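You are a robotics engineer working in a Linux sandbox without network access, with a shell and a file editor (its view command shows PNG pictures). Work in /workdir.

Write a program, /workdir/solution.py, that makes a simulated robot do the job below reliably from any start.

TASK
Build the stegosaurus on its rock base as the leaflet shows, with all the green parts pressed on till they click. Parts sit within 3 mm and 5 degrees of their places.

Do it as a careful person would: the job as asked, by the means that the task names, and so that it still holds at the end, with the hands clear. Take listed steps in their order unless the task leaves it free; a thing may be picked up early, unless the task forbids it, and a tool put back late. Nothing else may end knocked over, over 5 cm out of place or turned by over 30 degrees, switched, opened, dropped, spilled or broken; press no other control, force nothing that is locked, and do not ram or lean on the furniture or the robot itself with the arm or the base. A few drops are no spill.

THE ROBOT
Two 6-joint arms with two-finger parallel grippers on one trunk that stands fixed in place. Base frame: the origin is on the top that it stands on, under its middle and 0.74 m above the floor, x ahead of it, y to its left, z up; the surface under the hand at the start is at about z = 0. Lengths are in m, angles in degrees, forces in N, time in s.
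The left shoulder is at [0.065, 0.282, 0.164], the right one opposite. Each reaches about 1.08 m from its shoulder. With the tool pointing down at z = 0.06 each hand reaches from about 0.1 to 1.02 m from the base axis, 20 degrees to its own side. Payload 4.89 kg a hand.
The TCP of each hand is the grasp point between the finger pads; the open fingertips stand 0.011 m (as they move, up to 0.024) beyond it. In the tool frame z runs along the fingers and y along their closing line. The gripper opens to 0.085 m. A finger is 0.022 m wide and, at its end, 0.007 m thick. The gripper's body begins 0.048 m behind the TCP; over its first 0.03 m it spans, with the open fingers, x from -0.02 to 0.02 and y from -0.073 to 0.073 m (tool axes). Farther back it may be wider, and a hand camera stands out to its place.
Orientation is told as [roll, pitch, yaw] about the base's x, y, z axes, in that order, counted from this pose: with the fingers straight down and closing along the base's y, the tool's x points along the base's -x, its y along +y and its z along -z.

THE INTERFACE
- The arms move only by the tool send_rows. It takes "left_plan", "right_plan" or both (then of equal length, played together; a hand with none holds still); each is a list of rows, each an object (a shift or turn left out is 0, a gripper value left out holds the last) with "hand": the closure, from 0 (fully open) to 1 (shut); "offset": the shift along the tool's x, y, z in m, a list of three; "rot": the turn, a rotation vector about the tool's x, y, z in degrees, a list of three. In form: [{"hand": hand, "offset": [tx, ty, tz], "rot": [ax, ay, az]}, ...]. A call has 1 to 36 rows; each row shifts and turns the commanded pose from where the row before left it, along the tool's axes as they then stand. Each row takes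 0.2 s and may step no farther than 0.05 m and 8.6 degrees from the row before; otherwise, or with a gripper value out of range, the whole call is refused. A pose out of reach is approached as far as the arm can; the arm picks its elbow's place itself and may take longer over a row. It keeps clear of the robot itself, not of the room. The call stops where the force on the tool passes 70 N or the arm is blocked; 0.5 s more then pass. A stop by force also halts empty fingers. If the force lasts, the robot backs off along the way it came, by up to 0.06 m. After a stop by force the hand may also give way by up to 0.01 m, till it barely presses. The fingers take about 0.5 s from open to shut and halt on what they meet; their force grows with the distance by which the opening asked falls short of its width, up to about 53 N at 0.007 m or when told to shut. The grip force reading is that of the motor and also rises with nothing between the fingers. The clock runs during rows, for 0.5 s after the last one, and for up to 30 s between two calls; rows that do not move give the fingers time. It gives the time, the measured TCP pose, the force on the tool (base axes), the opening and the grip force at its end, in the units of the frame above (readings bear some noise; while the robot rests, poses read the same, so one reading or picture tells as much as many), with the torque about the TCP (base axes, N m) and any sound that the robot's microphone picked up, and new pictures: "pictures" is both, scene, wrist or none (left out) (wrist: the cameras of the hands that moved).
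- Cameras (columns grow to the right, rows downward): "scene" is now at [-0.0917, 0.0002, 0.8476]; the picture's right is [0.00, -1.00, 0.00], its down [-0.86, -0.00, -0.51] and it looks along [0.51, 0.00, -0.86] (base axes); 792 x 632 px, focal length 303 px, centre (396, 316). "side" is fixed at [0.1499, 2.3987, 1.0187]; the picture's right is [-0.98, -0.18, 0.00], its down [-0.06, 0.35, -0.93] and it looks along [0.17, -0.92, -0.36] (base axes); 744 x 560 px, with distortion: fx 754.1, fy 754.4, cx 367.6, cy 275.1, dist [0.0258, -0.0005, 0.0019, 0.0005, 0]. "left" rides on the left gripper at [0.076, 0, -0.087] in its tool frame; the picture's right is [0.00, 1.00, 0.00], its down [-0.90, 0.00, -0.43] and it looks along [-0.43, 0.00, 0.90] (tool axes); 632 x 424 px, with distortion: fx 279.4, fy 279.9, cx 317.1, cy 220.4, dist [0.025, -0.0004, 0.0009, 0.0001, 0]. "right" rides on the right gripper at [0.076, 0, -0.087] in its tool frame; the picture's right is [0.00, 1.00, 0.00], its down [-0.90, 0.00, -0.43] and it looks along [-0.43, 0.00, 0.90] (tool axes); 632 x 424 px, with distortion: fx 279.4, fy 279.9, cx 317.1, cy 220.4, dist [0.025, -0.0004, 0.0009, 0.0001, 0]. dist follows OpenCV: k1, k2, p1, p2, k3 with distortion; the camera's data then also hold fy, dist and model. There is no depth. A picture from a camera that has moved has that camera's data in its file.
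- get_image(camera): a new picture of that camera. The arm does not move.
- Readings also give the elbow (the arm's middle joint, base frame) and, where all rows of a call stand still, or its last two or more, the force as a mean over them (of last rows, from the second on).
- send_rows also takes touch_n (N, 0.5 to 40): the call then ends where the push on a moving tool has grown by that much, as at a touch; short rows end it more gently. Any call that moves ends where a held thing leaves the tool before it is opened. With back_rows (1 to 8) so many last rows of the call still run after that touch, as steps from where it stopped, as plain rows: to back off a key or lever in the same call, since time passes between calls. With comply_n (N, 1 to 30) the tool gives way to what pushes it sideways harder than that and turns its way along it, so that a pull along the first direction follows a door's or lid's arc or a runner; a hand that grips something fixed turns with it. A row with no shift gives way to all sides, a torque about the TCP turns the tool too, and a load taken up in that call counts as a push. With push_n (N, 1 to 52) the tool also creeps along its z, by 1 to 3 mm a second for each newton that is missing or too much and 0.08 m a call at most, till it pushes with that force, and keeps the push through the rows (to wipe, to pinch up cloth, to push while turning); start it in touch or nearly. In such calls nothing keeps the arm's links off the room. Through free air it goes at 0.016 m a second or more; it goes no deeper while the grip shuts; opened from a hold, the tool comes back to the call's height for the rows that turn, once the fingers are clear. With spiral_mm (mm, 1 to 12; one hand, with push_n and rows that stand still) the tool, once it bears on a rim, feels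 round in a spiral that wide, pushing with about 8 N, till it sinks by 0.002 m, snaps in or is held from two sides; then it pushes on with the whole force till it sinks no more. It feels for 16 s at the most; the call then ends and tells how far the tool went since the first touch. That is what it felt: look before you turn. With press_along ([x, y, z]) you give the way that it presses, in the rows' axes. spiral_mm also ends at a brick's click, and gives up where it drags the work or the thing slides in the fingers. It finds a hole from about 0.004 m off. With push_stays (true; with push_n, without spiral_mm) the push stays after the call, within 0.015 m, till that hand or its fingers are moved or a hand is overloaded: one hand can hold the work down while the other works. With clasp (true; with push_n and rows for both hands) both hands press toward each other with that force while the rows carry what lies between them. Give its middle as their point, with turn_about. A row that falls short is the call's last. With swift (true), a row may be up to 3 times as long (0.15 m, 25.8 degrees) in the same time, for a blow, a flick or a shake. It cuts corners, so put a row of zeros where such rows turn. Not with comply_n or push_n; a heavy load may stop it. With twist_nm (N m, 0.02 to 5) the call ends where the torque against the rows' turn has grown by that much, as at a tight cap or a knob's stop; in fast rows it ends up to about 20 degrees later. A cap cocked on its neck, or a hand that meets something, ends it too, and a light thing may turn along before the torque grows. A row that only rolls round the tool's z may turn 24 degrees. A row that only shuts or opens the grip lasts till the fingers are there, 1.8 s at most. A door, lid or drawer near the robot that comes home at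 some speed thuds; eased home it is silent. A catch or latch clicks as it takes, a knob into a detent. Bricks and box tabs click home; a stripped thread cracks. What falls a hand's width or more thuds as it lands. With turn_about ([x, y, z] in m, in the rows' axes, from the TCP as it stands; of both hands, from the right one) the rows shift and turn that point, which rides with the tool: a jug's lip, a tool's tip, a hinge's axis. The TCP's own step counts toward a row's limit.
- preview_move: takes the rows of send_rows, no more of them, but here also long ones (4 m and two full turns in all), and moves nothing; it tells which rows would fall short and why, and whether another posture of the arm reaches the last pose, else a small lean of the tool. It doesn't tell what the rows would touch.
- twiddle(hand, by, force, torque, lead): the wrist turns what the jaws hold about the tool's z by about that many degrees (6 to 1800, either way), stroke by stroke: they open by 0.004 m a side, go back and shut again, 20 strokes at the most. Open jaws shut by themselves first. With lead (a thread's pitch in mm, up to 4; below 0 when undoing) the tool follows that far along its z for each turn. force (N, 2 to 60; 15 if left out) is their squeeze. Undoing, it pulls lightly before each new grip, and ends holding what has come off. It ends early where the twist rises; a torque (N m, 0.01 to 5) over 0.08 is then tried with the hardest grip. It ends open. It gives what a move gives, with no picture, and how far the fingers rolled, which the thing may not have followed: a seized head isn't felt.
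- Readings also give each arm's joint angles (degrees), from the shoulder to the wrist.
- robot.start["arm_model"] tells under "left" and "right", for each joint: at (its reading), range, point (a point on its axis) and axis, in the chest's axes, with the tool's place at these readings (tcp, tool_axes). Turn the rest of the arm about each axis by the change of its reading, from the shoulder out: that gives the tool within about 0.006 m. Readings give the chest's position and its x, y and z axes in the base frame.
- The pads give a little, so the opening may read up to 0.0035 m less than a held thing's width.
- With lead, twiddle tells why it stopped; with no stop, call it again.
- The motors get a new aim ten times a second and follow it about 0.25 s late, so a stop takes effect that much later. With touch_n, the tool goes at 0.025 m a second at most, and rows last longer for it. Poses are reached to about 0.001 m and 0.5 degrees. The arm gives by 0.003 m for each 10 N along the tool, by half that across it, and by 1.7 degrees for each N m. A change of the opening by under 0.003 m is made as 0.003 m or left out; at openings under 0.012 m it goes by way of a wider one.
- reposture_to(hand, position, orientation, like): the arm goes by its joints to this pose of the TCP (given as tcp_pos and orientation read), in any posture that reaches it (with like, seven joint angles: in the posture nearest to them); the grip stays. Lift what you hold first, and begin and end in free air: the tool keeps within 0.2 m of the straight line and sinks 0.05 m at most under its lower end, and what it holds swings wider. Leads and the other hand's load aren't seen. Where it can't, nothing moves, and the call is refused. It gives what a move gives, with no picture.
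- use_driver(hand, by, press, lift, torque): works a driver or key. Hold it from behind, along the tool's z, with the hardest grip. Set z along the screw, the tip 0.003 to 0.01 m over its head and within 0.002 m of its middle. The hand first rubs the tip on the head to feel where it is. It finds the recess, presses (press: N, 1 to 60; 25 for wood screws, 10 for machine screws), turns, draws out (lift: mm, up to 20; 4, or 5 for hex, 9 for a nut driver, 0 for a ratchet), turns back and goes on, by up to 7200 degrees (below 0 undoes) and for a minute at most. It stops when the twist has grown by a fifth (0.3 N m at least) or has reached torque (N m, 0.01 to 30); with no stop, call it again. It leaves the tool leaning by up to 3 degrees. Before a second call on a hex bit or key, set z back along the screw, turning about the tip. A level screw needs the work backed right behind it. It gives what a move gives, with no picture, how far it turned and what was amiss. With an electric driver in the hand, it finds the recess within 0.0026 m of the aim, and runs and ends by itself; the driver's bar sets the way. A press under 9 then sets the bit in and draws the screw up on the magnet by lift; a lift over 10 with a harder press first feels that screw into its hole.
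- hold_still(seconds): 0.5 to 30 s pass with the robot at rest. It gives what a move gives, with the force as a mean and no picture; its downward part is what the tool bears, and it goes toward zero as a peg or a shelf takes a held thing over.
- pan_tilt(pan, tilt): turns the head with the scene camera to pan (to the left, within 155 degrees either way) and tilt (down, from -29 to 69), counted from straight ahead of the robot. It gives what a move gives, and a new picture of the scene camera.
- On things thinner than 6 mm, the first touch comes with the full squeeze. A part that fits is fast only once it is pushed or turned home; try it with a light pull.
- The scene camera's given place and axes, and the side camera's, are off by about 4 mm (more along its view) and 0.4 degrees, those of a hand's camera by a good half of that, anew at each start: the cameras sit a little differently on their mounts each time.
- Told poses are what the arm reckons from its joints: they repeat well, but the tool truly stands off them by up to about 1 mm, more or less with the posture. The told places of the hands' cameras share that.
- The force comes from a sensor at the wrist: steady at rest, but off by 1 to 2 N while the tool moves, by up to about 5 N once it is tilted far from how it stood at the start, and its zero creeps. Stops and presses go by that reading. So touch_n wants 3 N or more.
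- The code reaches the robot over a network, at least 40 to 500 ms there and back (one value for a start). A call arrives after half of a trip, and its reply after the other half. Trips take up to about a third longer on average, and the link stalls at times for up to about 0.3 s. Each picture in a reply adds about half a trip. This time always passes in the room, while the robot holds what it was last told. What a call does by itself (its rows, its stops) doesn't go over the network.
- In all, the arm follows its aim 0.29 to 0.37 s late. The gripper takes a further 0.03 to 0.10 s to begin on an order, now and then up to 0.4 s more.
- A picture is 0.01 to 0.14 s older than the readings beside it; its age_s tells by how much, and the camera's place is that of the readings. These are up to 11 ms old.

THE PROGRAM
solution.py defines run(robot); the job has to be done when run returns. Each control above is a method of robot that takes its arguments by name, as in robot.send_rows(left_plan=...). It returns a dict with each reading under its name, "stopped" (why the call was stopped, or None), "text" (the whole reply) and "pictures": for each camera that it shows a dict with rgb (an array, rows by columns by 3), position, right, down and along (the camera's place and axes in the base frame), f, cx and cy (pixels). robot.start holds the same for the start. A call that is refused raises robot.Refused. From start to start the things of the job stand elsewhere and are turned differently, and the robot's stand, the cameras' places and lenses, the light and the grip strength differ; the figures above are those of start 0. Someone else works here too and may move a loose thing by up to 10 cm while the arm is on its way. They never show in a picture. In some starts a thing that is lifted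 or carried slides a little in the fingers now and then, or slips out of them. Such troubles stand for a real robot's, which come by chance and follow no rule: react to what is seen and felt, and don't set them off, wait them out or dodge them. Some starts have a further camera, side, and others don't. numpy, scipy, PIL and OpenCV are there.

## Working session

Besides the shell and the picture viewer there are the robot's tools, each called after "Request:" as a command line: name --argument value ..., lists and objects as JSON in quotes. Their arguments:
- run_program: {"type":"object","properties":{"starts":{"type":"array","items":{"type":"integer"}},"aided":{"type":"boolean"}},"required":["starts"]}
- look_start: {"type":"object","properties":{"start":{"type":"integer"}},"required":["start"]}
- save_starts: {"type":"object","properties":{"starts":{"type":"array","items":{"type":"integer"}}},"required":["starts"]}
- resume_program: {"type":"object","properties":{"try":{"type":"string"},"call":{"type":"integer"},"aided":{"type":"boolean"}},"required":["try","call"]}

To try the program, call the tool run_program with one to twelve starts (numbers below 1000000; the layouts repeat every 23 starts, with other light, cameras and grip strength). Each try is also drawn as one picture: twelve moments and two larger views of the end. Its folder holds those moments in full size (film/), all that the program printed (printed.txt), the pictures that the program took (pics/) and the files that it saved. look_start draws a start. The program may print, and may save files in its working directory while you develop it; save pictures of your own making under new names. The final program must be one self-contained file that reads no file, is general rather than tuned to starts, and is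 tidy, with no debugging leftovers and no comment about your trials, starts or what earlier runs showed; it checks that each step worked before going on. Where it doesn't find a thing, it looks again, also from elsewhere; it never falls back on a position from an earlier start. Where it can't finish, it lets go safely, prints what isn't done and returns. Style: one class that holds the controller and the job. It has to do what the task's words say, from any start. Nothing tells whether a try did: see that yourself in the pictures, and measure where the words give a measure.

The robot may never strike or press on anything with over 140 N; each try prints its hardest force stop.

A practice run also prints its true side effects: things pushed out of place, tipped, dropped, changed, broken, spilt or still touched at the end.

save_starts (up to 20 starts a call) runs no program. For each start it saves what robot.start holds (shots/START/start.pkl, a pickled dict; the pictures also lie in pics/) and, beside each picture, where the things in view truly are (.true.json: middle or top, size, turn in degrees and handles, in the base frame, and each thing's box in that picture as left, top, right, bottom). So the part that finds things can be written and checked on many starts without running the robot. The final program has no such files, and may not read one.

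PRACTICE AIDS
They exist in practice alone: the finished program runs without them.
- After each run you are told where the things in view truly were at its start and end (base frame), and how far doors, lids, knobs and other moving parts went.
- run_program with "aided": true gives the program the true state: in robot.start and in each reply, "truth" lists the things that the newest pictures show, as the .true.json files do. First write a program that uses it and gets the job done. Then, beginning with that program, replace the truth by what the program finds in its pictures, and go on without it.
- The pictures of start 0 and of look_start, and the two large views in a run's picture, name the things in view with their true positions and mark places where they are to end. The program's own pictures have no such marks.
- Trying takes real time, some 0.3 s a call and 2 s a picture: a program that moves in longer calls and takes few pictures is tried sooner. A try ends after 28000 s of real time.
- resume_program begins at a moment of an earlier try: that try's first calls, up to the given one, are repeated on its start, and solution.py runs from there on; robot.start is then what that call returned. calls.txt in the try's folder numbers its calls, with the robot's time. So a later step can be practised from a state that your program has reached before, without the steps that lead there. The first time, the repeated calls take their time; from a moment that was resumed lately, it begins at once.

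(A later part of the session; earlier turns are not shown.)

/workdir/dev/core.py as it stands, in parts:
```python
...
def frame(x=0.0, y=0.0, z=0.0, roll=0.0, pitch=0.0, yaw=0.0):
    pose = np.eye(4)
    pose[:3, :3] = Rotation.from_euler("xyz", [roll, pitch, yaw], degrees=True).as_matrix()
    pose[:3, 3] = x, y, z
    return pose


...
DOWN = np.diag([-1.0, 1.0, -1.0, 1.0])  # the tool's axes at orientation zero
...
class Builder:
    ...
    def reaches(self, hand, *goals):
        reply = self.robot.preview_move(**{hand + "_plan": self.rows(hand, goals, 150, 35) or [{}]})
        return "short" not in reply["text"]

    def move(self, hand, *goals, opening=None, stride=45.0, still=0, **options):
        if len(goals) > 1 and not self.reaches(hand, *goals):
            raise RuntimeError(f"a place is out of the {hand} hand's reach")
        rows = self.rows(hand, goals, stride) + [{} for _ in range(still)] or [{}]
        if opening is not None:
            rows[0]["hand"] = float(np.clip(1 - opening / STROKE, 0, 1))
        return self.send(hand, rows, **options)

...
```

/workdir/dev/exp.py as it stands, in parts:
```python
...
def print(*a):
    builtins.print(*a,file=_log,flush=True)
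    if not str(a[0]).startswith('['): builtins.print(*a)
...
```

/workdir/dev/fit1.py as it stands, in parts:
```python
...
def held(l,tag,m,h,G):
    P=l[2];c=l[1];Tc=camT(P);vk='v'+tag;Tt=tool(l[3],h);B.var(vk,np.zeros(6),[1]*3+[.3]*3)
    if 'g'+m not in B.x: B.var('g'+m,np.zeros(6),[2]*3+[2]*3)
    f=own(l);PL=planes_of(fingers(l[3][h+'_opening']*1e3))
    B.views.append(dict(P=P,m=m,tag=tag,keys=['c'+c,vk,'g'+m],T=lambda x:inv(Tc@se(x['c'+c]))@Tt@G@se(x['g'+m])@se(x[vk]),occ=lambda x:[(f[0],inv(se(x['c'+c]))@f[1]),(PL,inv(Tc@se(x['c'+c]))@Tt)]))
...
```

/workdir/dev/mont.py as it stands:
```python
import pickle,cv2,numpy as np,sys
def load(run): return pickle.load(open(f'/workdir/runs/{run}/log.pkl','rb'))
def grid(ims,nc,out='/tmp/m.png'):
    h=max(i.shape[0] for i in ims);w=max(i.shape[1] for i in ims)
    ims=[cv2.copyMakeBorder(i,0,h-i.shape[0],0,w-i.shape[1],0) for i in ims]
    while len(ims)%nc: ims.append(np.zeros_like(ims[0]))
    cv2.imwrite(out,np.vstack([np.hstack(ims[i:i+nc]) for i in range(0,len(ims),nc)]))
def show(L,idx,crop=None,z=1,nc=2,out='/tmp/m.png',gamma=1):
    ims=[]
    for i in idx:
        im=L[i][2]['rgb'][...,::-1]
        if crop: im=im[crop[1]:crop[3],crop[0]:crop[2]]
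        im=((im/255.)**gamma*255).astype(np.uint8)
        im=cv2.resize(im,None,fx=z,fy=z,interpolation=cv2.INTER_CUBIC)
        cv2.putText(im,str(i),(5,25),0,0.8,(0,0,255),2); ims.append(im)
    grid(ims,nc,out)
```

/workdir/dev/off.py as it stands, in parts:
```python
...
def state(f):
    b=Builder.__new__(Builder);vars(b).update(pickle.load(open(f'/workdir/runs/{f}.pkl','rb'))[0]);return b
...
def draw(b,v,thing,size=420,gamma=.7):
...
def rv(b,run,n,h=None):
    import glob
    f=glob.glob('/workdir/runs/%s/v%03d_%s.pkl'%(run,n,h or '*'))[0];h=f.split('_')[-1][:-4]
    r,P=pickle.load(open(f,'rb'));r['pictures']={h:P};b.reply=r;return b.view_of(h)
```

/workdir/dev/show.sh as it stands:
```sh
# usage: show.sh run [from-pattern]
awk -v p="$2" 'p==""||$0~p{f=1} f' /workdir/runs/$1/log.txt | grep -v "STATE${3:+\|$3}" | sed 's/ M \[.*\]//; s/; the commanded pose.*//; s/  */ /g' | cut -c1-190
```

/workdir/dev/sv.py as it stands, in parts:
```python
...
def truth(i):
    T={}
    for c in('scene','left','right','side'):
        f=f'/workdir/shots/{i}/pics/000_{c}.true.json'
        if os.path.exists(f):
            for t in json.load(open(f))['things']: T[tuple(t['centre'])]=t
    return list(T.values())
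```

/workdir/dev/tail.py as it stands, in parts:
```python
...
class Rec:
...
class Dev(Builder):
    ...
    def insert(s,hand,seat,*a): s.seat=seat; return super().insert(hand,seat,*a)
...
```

```bash
cd /workdir && sh dev/show.sh 022_start19 "===== neck" "push" | cut -c1-260 | head -22;  sh dev/show.sh 022_start19 "===== tail" "push" | cut -c1-200 | head -12; grep -A4 "===== front orange" runs/022_start19/log.txt | cut -c1-600; grep SLIDE runs/022_start19/log.txt
```

```text
[176 303] ===== neck
[180 310] best back 0.73 [502.64 -41.81 74.36 0.35 -0.23 58.34] d [ 1.38 0.02 0.36 0.35 -0.23 -0. ]
[185 319] stock tail [430. 133. 91.] 0.91 r412; head [ 120. -247. 107.] 0.42 r504; head [ 429. -356. 73.] 0.78 r230; head [ 155. -145. -42.] 0.00 r358; neck [ 353. -235. 94.] 0.76 r208
[186 319] grasp (0, 49) gap 41.7
[187 321] fit neck 0.71 [ 352.59 -234.67 0.71 -0.1 0.25 93.72] d [-0.14 0.29 0.36 -0.13 0.16 -0.04] 
[187 321] fit neck agree 0.85 [ 352.42 -234.65 0.68 -0.18 0.36 93.73] d [ 0.03 0.16 -0.03 -0.09 0.12 0.02] 
[189 323] TEXT right stopped in row 2 (right hand): the force on the tool changed by as much as was asked
neck, attempt 1: the fingers met something on their way to the neck
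[198 340] best back 0.78 [502.83 -42.11 74.35 0.4 -0.34 58.35] d [-0.15 -0.32 -0.01 0.05 -0.11 0. ]
[203 350] stock tail [430. 133. 91.] 0.91 r412; head [ 120. -247. 107.] 0.42 r504; head [ 429. -356. 73.] 0.78 r230; head [ 147. -145. -40.] 0.00 r363; neck [ 352. -235. 94.] 0.82 r207
[204 350] grasp (0, 49) gap 41.2
[205 351] fit neck 0.82 [ 352.43 -234.86 0.83 0.31 0.38 93.81] d [-0.01 0.03 0.23 0.12 0.24 -0.06] 
[205 351] fit neck agree 0.85 [ 352.45 -234.8 0.82 0.27 0.52 93.77] d [ 0.06 -0.02 -0.01 -0.04 0.14 -0.04] 
[212 361] fit neck held 0.88 [ -9.25 0.18 26.78 179.55 -0.5 -179.94] d [ 0.23 1.08 -0.31 -0.37 0.12 0.43] 
[212 361] best belly 0.93 [502.97 -43.21 49.82 -0.09 0.06 58.22] d [-0.87 -0.7 -0.18 -0.09 0.06 -0.13]
[223 383] TEXT right heard: snap
[226 387] best belly 0.57 [503.53 -43.5 49.85 -0.07 0.05 57.65] d [ 0.05 -0.63 0.03 0.01 -0.01 -0.57]
[226 387] fit neck 0.89 [ 465.28 -104.11 74.94 -0.03 0.27 58.17] d [-0.67 -0.11 0.94 -0.03 0.27 0.52] 
[226 387] ===== tail
[231 396] best back 0.85 [503.48 -42.46 73.11 -0.2 0.04 58.13] d [ 0.85 0.61 -0.89 -0.2 0.04 0.48]
[236 406] stock head [ 120. -247. 107.] 0.42 r504; head [ 429. -356. 73.] 0.78 r230; head [ 147. -145. -40.] 0.00 r363; tail [429. 133. 91.] 0.86 r208
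[237 406] grasp (0, 49) gap 64.7
[226 387] ===== tail
[231 396] best back 0.85 [503.48 -42.46 73.11 -0.2 0.04 58.13] d [ 0.85 0.61 -0.89 -0.2 0.04 0.48]
[236 406] stock head [ 120. -247. 107.] 0.42 r504; head [ 429. -356. 73.] 0.78 r230; head [ 147. -145. -40.] 0.00 r363; tail [429. 133. 91.] 0.86 r208
[237 406] grasp (0, 49) gap 64.7
[238 408] fit tail 0.50 [429.08 132.89 -0.13 0.24 0.22 90.53] d [-0.09 -0.02 -0.07 0.07 0.1 0.02] 
[238 408] fit tail agree 0.05 [429.02 132.84 -0.12 0.24 0.22 90.51] d [-0.04 0.05 0.01 -0.01 -0. -0.03] 
tail, attempt 1: the tail is no longer where it was
[247 421] best back 0.83 [503.79 -42.13 72.73 -0.15 -0.02 57.96] d [ 0.44 -0.09 -0.39 0.05 -0.07 -0.17]
[252 429] stock head [ 120. -247. 107.] 0.42 r504; head [ 429. -356. 73.] 0.78 r230; head [ 147. -145. -40.] 0.00 r363; tail [511. 100. 93.] 0.93 r430
[254 433] stock head [ 120. -247. 107.] 0.42 r504; head [ 429. -356. 73.] 0.78 r230; head [ 147. -145. -40.] 0.00 r363; tail [512. 100. 93.] 0.87 r208
[255 433] grasp (0, 49) gap 31.3
[256 435] fit tail 0.86 [511.47 100.74 0.4 -0.01 -0.05 92.88] d [ 0.36 0.04 0.76 -0.02 -0.22 -0.05] 
[312 530] ===== front orange plate
[317 538]   best neck  0.85 [ 467.04 -102.9    73.54    0.09    0.45   57.97] d [ 1.19 -0.17 -1.38  0.14  0.34 -0.1 ]
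[318 540]   TEXT right right hand out of reach, approached as far as the arm can: row 5 (row 5: the arm would meet the robot's body; short by 0.011 m and 6.0 degrees) | the right forearm leant on something, up to 22 N | stopped in row 5 (right hand): the arm was blocked; the commanded pose is now the measured one
front orange plate, attempt 1: the right hand fell short
[328 552]   best neck  0.85 [ 467.16 -102.43   73.05   -0.07    0.4    58.24] d [ 0.47  0.16 -0.48 -0.16 -0.05  0.27]
[6 12] SLIDE [277.  -99.    0.    0.    0.   89.5] [277.09 -89.     0.     0.     0.    89.5 ]
[365 594] SLIDE [277.09 -89.     0.     0.     0.    89.5 ] [277.  -99.    0.    0.    0.   89.5]
```

```bash
cd /workdir && ls runs/022_start19/film; python3 - <<'E'
import sys; sys.path.insert(0,'dev')
from off import *
b=state('022_start8/inner_spike'); ims=[]
v=rv(b,'022_start8',404); t=Record(kind='spike',pose=frame(528.01,402.03,6.59,-0.06,-0.03,68.11)); ims.append(draw(b,v,t,400))
t=Record(kind='spike',pose=None); b.held['left']=t
for n,p in ((410,(0.03,0.01,37.23,-178.96,-0.37,90.33)),(411,(0.03,0.01,37.23,-178.96,-0.37,90.33)),(410,(-3.42,-0.2,42.14,-179.39,-0.95,89.87)),(429,(-3.58,-0.43,42.4,-179.31,-0.83,89.67)),(473,(-0.79,0.5,36.88,179.75,-0.36,90.1)),(474,(-0.79,0.5,36.88,179.75,-0.36,90.1))):
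    v=rv(b,'022_start8',n); t.pose=frame(*p); ims.append(draw(b,v,t,400))
ims.append(cv2.resize(np.clip(v.image[...,::-1],0,255).astype(np.uint8),(400,268)))
grid(ims,4)
E
```

```text
00_0s.png
01_27s.png
02_54s.png
03_91s.png
04_118s.png
05_149s.png
06_189s.png
07_236s.png
08_294s.png
09_406s.png
10_501s.png
11_614s.png
```

View /tmp/m.png

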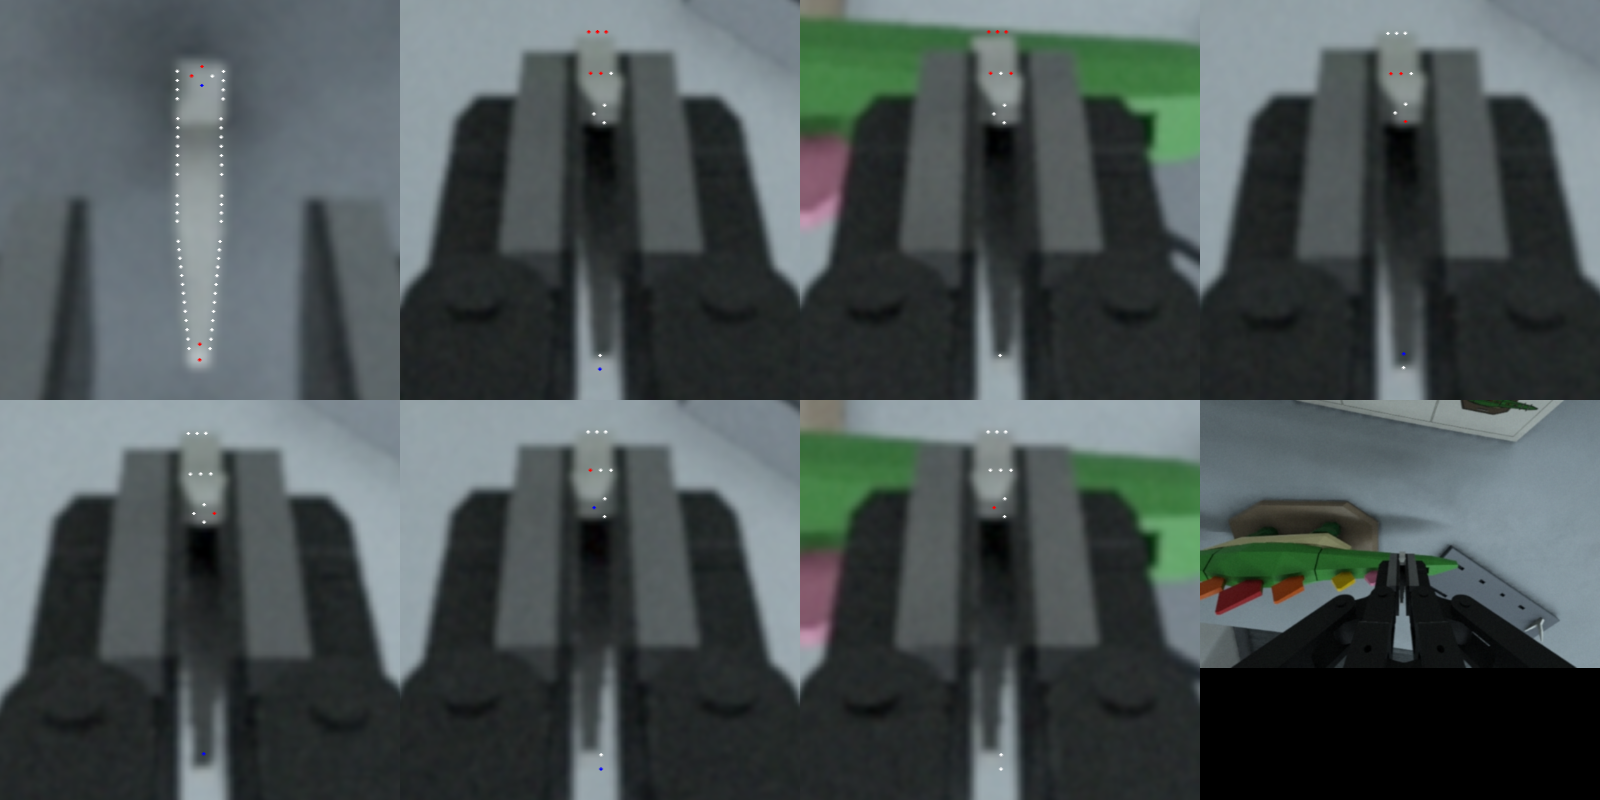

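View /workdir/runs/022_start19/film.png

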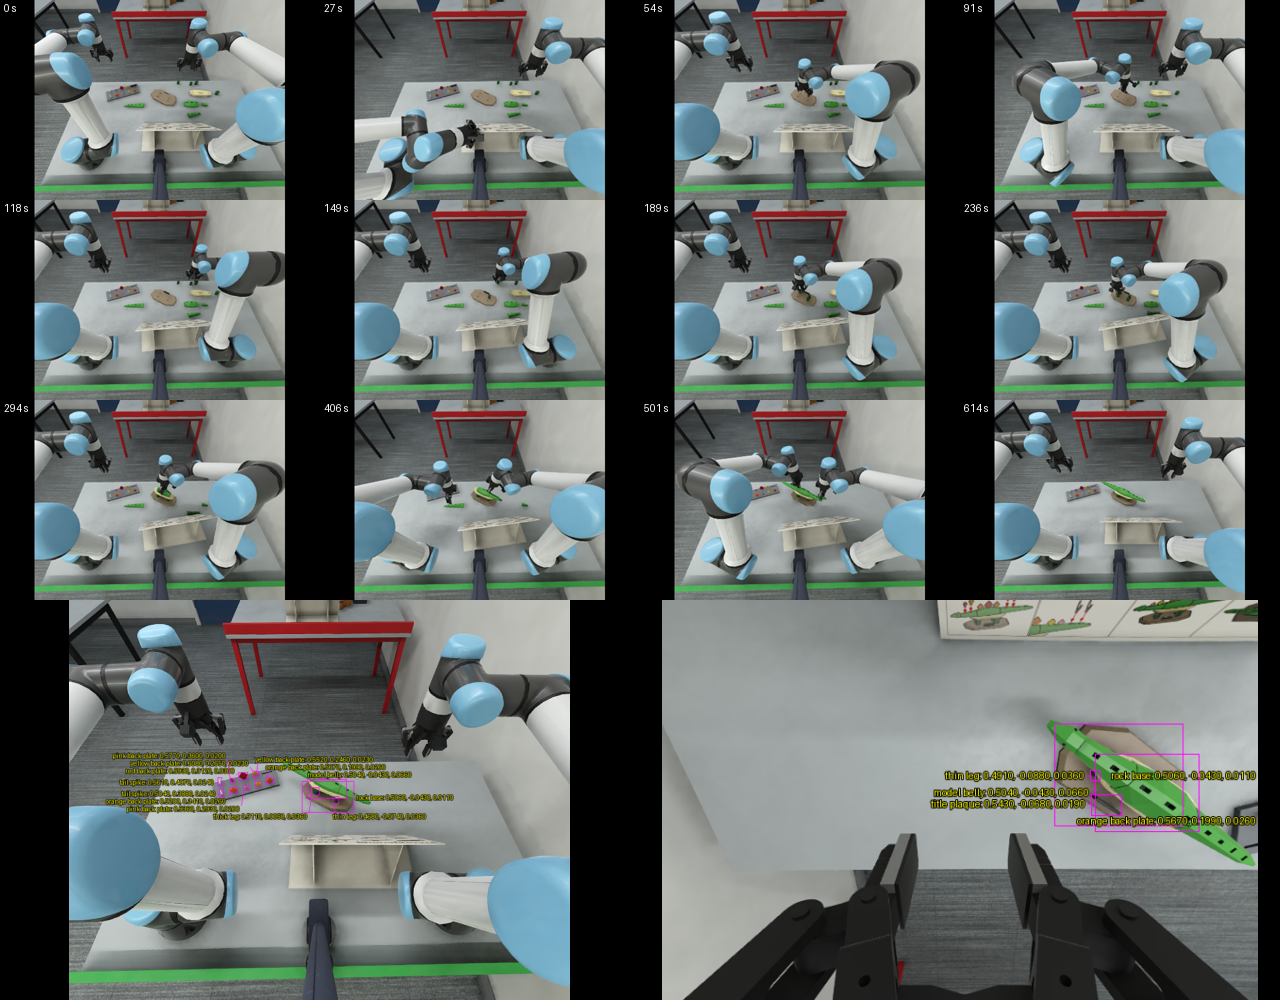

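```bash
cd /workdir
cat > dev/stat.py <<'E'
import re,sys,numpy as np
def nums(s): return np.array([float(x) for x in s.split()])
for run in sys.argv[1:]:
    T=open('/workdir/runs/%s/log.txt'%run).read(); out=[]
    for sec in T.split('===== ')[1:]:
        name=sec.split('\n')[0]; w=name.split(); name=''.join(x[0] for x in w[:-1])+w[-1][:4]
        held=[(float(m[1]),nums(m[2])) for m in re.finditer(r'held (\d\.\d\d) \[.*?\] d \[(.*?)\]',sec)]
        s=name
        for sh,d in held:
            if sh<.6 or abs(d[:3]).max()>1.6 or abs(d[3:]).max()>2.5: s+=' H(%.2f %s)'%(sh,','.join('%.1f'%x for x in d))
        ev=[]
        for m in re.finditer(r'(push|spiral) \w+ (\d+) \[(.*?)\]|(heard: \w+)|(attempt \d.*)',sec):
            if m[4]: ev.append('*' if 'snap' in m[4] else m[4]); continue
            if m[5]: ev.append('!!'+m[5]); continue
            d=nums(m[3]); f=int(m[2])
            if m[1]=='spiral': ev.append('S(%.1f,%.1f,%.1f)'%tuple(d[:3]))
            elif f==6: ev.append('%.1f'%d[2])
            elif f>9 and (abs(d[0])<50 or f in(30,40,51)): ev.append('%dN'%f)
        out.append(s+' '+' '.join(ev).replace('* ','*'))
    print(run,'|'.join(out))
E
python3 dev/stat.py 021_start0 022_start7 022_start12 022_start8 022_start19
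python3 - <<'E'
import json
r=[]
for i in range(23):
    import glob
    f=glob.glob('/workdir/shots/%d/pics/*scene*.true.json'%i)[0]; T=json.load(open(f))
    T=T if isinstance(T,list) else T.get('things',T)
    for t in T:
        if 'rock' in t['name']: r.append((i,[round(1000*x) for x in t['middle'][:2]],[v for k,v in t.items() if 'turn' in k]))
print(r)
E
```

```text
021_start0 plaq 7.6 S(0.7,-0.0,0.6)|ffleg 1.3 *26N|sfleg 0.7 *26N|fhleg 1.8 *26N|shleg 0.7 *26N|bell -0.3|back 0.9 *26N|neck 2.0 *26N|tail 1.2 26N 30N *40N|head 4.9 S(-0.5,0.0,3.6) *18N|foplat 0.2|rplat -0.7|hoplat 0.5|pnplat -0.2|ynplat 9.3 S(-2.2,-0.7,-0.7)|ytplat -0.9|ptplat -0.5|ispik -1.1|ospik -0.9
022_start7 plaq 1.5|ffleg 1.4 *26N|sfleg 1.1 *26N|fhleg 1.5 26N 30N *40N|shleg 0.8 *26N|bell -0.0|back 1.0 26N 30N *40N|neck 1.9 *26N|tail 0.8 *26N|head 5.0 S(0.7,0.1,4.3) 18N *30N|foplat 0.4|rplat 0.1|hoplat 0.6|pnplat 0.3|ynplat 0.5|ytplat 0.3|ptplat -0.2|ispik 0.9|ospik 0.1
022_start12 plaq H(0.50 0.6,-0.1,-0.5,0.1,-0.0,-0.4) 7.3 S(0.6,-0.1,0.8)|ffleg 1.5 *26N|sfleg 1.6 *26N|fhleg 1.8 *26N|shleg 1.7 *26N|bell -0.1|back !!attempt 1: the back is no longer where it was 1.1 26N 30N *40N|neck 1.6 26N *30N|tail 0.5 *26N|head 4.9 S(0.2,0.6,3.8) *18N|foplat 2.4|rplat 0.1|hoplat -0.9|pnplat 9.6 S(-1.4,0.3,-0.7)|ynplat 0.9|ytplat 1.1|ptplat 0.9|ispik 10.9 S(0.6,-0.8,0.2)|ospik 8.8 S(0.9,-0.7,-2.0)
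022_start8 plaq 7.3 S(0.5,-0.4,0.7)|ffleg 1.3 *26N|sfleg 1.7 *26N|fhleg 2.0 *26N|shleg 2.0 26N *30N|bell 0.4|back 1.0 26N 30N *40N|neck 1.8 26N *30N|tail 1.6 *26N|head 4.7 S(0.7,0.1,4.1) 18N *30N|foplat -0.0|rplat 0.4|hoplat 12.5 S(0.6,0.0,2.0)|pnplat 6.8|ynplat 0.6|ytplat 1.2|ptplat -0.9|ispik H(0.32 0.6,-0.2,0.1,0.9,0.4,-0.3) H(0.53 -0.2,-3.5,-4.8,-0.4,0.6,0.5) 5.8 5.0 5.0 5.3 !!attempt 1: the inner spike does not go in 1.8 10.8 S(1.0,1.0,0.9)|ospik !!attempt 1: no spike is to be seen in the rack !!attempt 2: no spike is to be seen in the rack !!attempt 3: no spike is to be seen in the rack !!attempt 4: no spike is to be seen in the rack
022_start19 plaq 7.3 S(0.3,-0.2,-0.1)|ffleg 1.4 *26N|sfleg 1.5 *26N|fhleg 1.7 *26N|shleg H(0.80 -2.1,-0.4,1.1,0.3,4.8,0.2) 1.1 26N *30N|bell -0.6|back 0.9 *26N|neck !!attempt 1: the fingers met something on their way to the neck 2.0 26N *30N|tail !!attempt 1: the tail is no longer where it was 1.3 26N 30N *40N|head 4.3 S(1.4,0.4,3.6) 18N *30N|foplat !!attempt 1: the right hand fell short !!attempt 2: the right hand fell short !!attempt 3: the right hand fell short !!attempt 4: the right hand fell shortTraceback (most recent call last):
  File "<stdin>", line 8, in <module>
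KeyError: 'middle'
```

```bash
cd /workdir && cat dev/sv.py | head -20; python3 - <<'E'
import json,glob,pickle
f=glob.glob('/workdir/shots/0/pics/*scene*.true.json')[0]; T=json.load(open(f)); print(str(T)[:400])
E
```

```text
# survey test set from runs/010
import sys,os; sys.path.insert(0,'/workdir/dev')
from off import *
import core
def views(i,keys=('r1','r2')):
    L=pickle.load(open(f'/workdir/runs/010_start{i}/log.pkl','rb')); st=pickle.load(open(f'/workdir/shots/{i}/start.pkl','rb'))
    b=Builder(Record(start=st)); out=[]
    for e in L:
        if e[0] in keys: out.append(view(b,'right' if e[0][0]!='l' else 'left',e[2]))
    return b,out
def truth(i):
    T={}
    for c in('scene','left','right','side'):
        f=f'/workdir/shots/{i}/pics/000_{c}.true.json'
        if os.path.exists(f):
            for t in json.load(open(f))['things']: T[tuple(t['centre'])]=t
    return list(T.values())
{'time_s': 0.0, 'things': [{'name': 'rock base', 'centre': [0.516, -0.071, 0.011], 'size': [0.222, 0.12, 0.021], 'yaw': 69.0, 'tilt': 0, 'foot_top_z': [0.0, 0.021], 'box': [384, 272, 450, 310]}, {'name': 'model belly', 'centre': [0.529, -0.34, 0.016], 'size': [0.172, 0.058, 0.031], 'yaw': 89.0, 'tilt': 0, 'foot_top_z': [0.0, 0.031], 'box': [470, 278, 523, 295]}, {'name': 'red back plate', 'centre'
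```

```bash
cd /workdir && python3 - <<'E'
import sys; sys.path.insert(0,'dev')
from sv import *
B=[[(round(1000*t['centre'][0]),round(1000*t['centre'][1]),t['yaw']) for t in truth(i) if 'rock' in t['name']][0] for i in range(23)]
print(B)
open('dev/exp2.py','w').write('''
B=%r
def run(robot):
    b=Dev(Rec(robot)); b.move('left',frame(500,330,320)@DOWN); b.move('right',frame(500,-250,300,yaw=-90)@DOWN)
    for i,(x,y,w) in sorted(enumerate(B),key=lambda e:e[1][2]):
        head=frame(x,y,yaw=w)@frame(-144,0,79); s=''
        for lean in (55,45,40,35,30,25):
            g=head@frame(-5,0,7,pitch=-lean)@frame(z=16)@DOWN
            s+=' %%d:%%d%%d'%%(lean,b.reaches('right',head@frame(0,0,70,pitch=-20)@DOWN,g@frame(z=-55),g),b.reaches('right',head@frame(0,0,70,pitch=-20)@DOWN,frame(z=35)@g,g))
        print(i,x,y,w,s)
'''%B)
E
cat dev/core.py dev/tail.py dev/exp2.py > solution.py
```

```text
[(516, -71, 69.0), (472, -59, 72.0), (472, -62, 68.0), (531, -68, 97.0), (530, -67, 117.0), (485, -60, 118.0), (496, -1, 81.0), (501, -64, 71.0), (457, -31, 103.0), (457, -16, 67.0), (482, -61, 69.0), (480, -34, 77.0), (471, -81, 101.0), (448, -28, 120.0), (498, -42, 88.0), (510, -15, 64.0), (456, -39, 57.0), (501, -64, 107.0), (477, -41, 107.0), (505, -43, 58.0), (513, -71, 57.0), (465, -49, 114.0), (452, -21, 108.0)]
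```

Request:
run_program --starts '[1]'

```text
start 1: the program ran to its end; ended at 78 s after 278 calls; force stops 0; side effects: none; picture: runs/023_start1/film.png
truly, at the start (base frame, m): rock base middle [0.472, -0.059, 0.011], turned 72.0 degrees; model belly middle [0.513, -0.354, 0.016], turned 86.0 degrees; red back plate middle [0.548, 0.307, 0.03], turned 73.0 degrees; orange back plate middle [0.462, 0.228, 0.026], turned 73.0 degrees; orange back plate middle [0.505, 0.372, 0.026], turned 73.0 degrees; yellow back plate middle [0.534, 0.259, 0.023], turned 73.0 degrees; pink back plate middle [0.49, 0.324, 0.02], turned 73.0 degrees; yellow back plate middle [0.476, 0.276, 0.023], turned 73.0 degrees; pink back plate middle [0.562, 0.355, 0.02], turned 73.0 degrees; tail spike middle [0.519, 0.42, 0.024], turned 73.0 degrees; tail spike middle [0.577, 0.403, 0.024], turned 73.0 degrees; title plaque middle [0.519, 0.211, 0.018], turned 73.0 degrees; thin leg middle [0.617, -0.14, 0.022], turned 91.0 degrees; thin leg middle [0.58, -0.371, 0.022], turned 68.0 degrees; thick leg middle [0.514, -0.22, 0.022], turned 84.0 degrees; thick leg middle [0.585, -0.431, 0.022], turned 129.0 degrees
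truly, at the end (base frame, m): rock base middle [0.472, -0.059, 0.011], turned 72.0 degrees; model belly middle [0.513, -0.354, 0.016], turned 86.0 degrees; red back plate middle [0.548, 0.307, 0.03], turned 73.0 degrees; orange back plate middle [0.462, 0.228, 0.026], turned 73.0 degrees; orange back plate middle [0.505, 0.372, 0.026], turned 73.0 degrees; yellow back plate middle [0.534, 0.259, 0.023], turned 73.0 degrees; pink back plate middle [0.49, 0.324, 0.02], turned 73.0 degrees; yellow back plate middle [0.476, 0.276, 0.023], turned 73.0 degrees; pink back plate middle [0.562, 0.355, 0.02], turned 73.0 degrees; tail spike middle [0.519, 0.42, 0.024], turned 73.0 degrees; tail spike middle [0.577, 0.403, 0.024], turned 73.0 degrees; title plaque middle [0.519, 0.211, 0.018], turned 73.0 degrees; thin leg middle [0.617, -0.14, 0.022], turned 91.0 degrees; thin leg middle [0.58, -0.371, 0.022], turned 68.0 degrees; thick leg middle [0.514, -0.22, 0.022], turned 84.0 degrees; thick leg middle [0.585, -0.431, 0.022], turned 129.0 degrees
16 456 -39 57.0  55:00 45:00 40:00 35:11 30:11 25:11
20 513 -71 57.0  55:00 45:11 40:11 35:11 30:11 25:11
19 505 -43 58.0  55:00 45:11 40:11 35:11 30:11 25:11
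15 510 -15 64.0  55:11 45:11 40:11 35:11 30:11 25:11
9 457 -16 67.0  55:00 45:11 40:11 35:11 30:11 25:11
2 472 -62 68.0  55:11 45:11 40:11 35:11 30:11 25:11
0 516 -71 69.0  55:11 45:11 40:11 35:11 30:11 25:11
10 482 -61 69.0  55:11 45:11 40:11 35:11 30:11 25:11
7 501 -64 71.0  55:11 45:11 40:11 35:11 30:11 25:11
1 472 -59 72.0  55:11 45:11 40:11 35:11 30:11 25:11
11 480 -34 77.0  55:11 45:11 40:11 35:11 30:11 25:11
6 496 -1 81.0  55:11 45:11 40:11 35:11 30:11 25:11
14 498 -42 88.0  55:11 45:11 40:11 35:11 30:11 25:11
3 531 -68 97.0  55:11 45:11 40:11 35:11 30:11 25:11
12 471 -81 101.0  55:11 45:11 40:11 35:11 30:11 25:11
8 457 -31 103.0  55:11 45:11 40:11 35:11 30:11 25:11
17 501 -64 107.0  55:11 45:11 40:11 35:11 30:11 25:11
18 477 -41 107.0  55:11 45:11 40:11 35:11 30:11 25:11
22 452 -21 108.0  55:11 45:11 40:11 35:11 30:11 25:11
21 465 -49 114.0  55:11 45:11 40:11 35:11 30:11 25:11
4 530 -67 117.0  55:11 45:11 40:11 35:11 30:11 25:11
5 485 -60 118.0  55:11 45:11 40:11 35:11 30:11 25:11
13 448 -28 120.0  55:11 45:11 40:11 35:11 30:11 25:11
```

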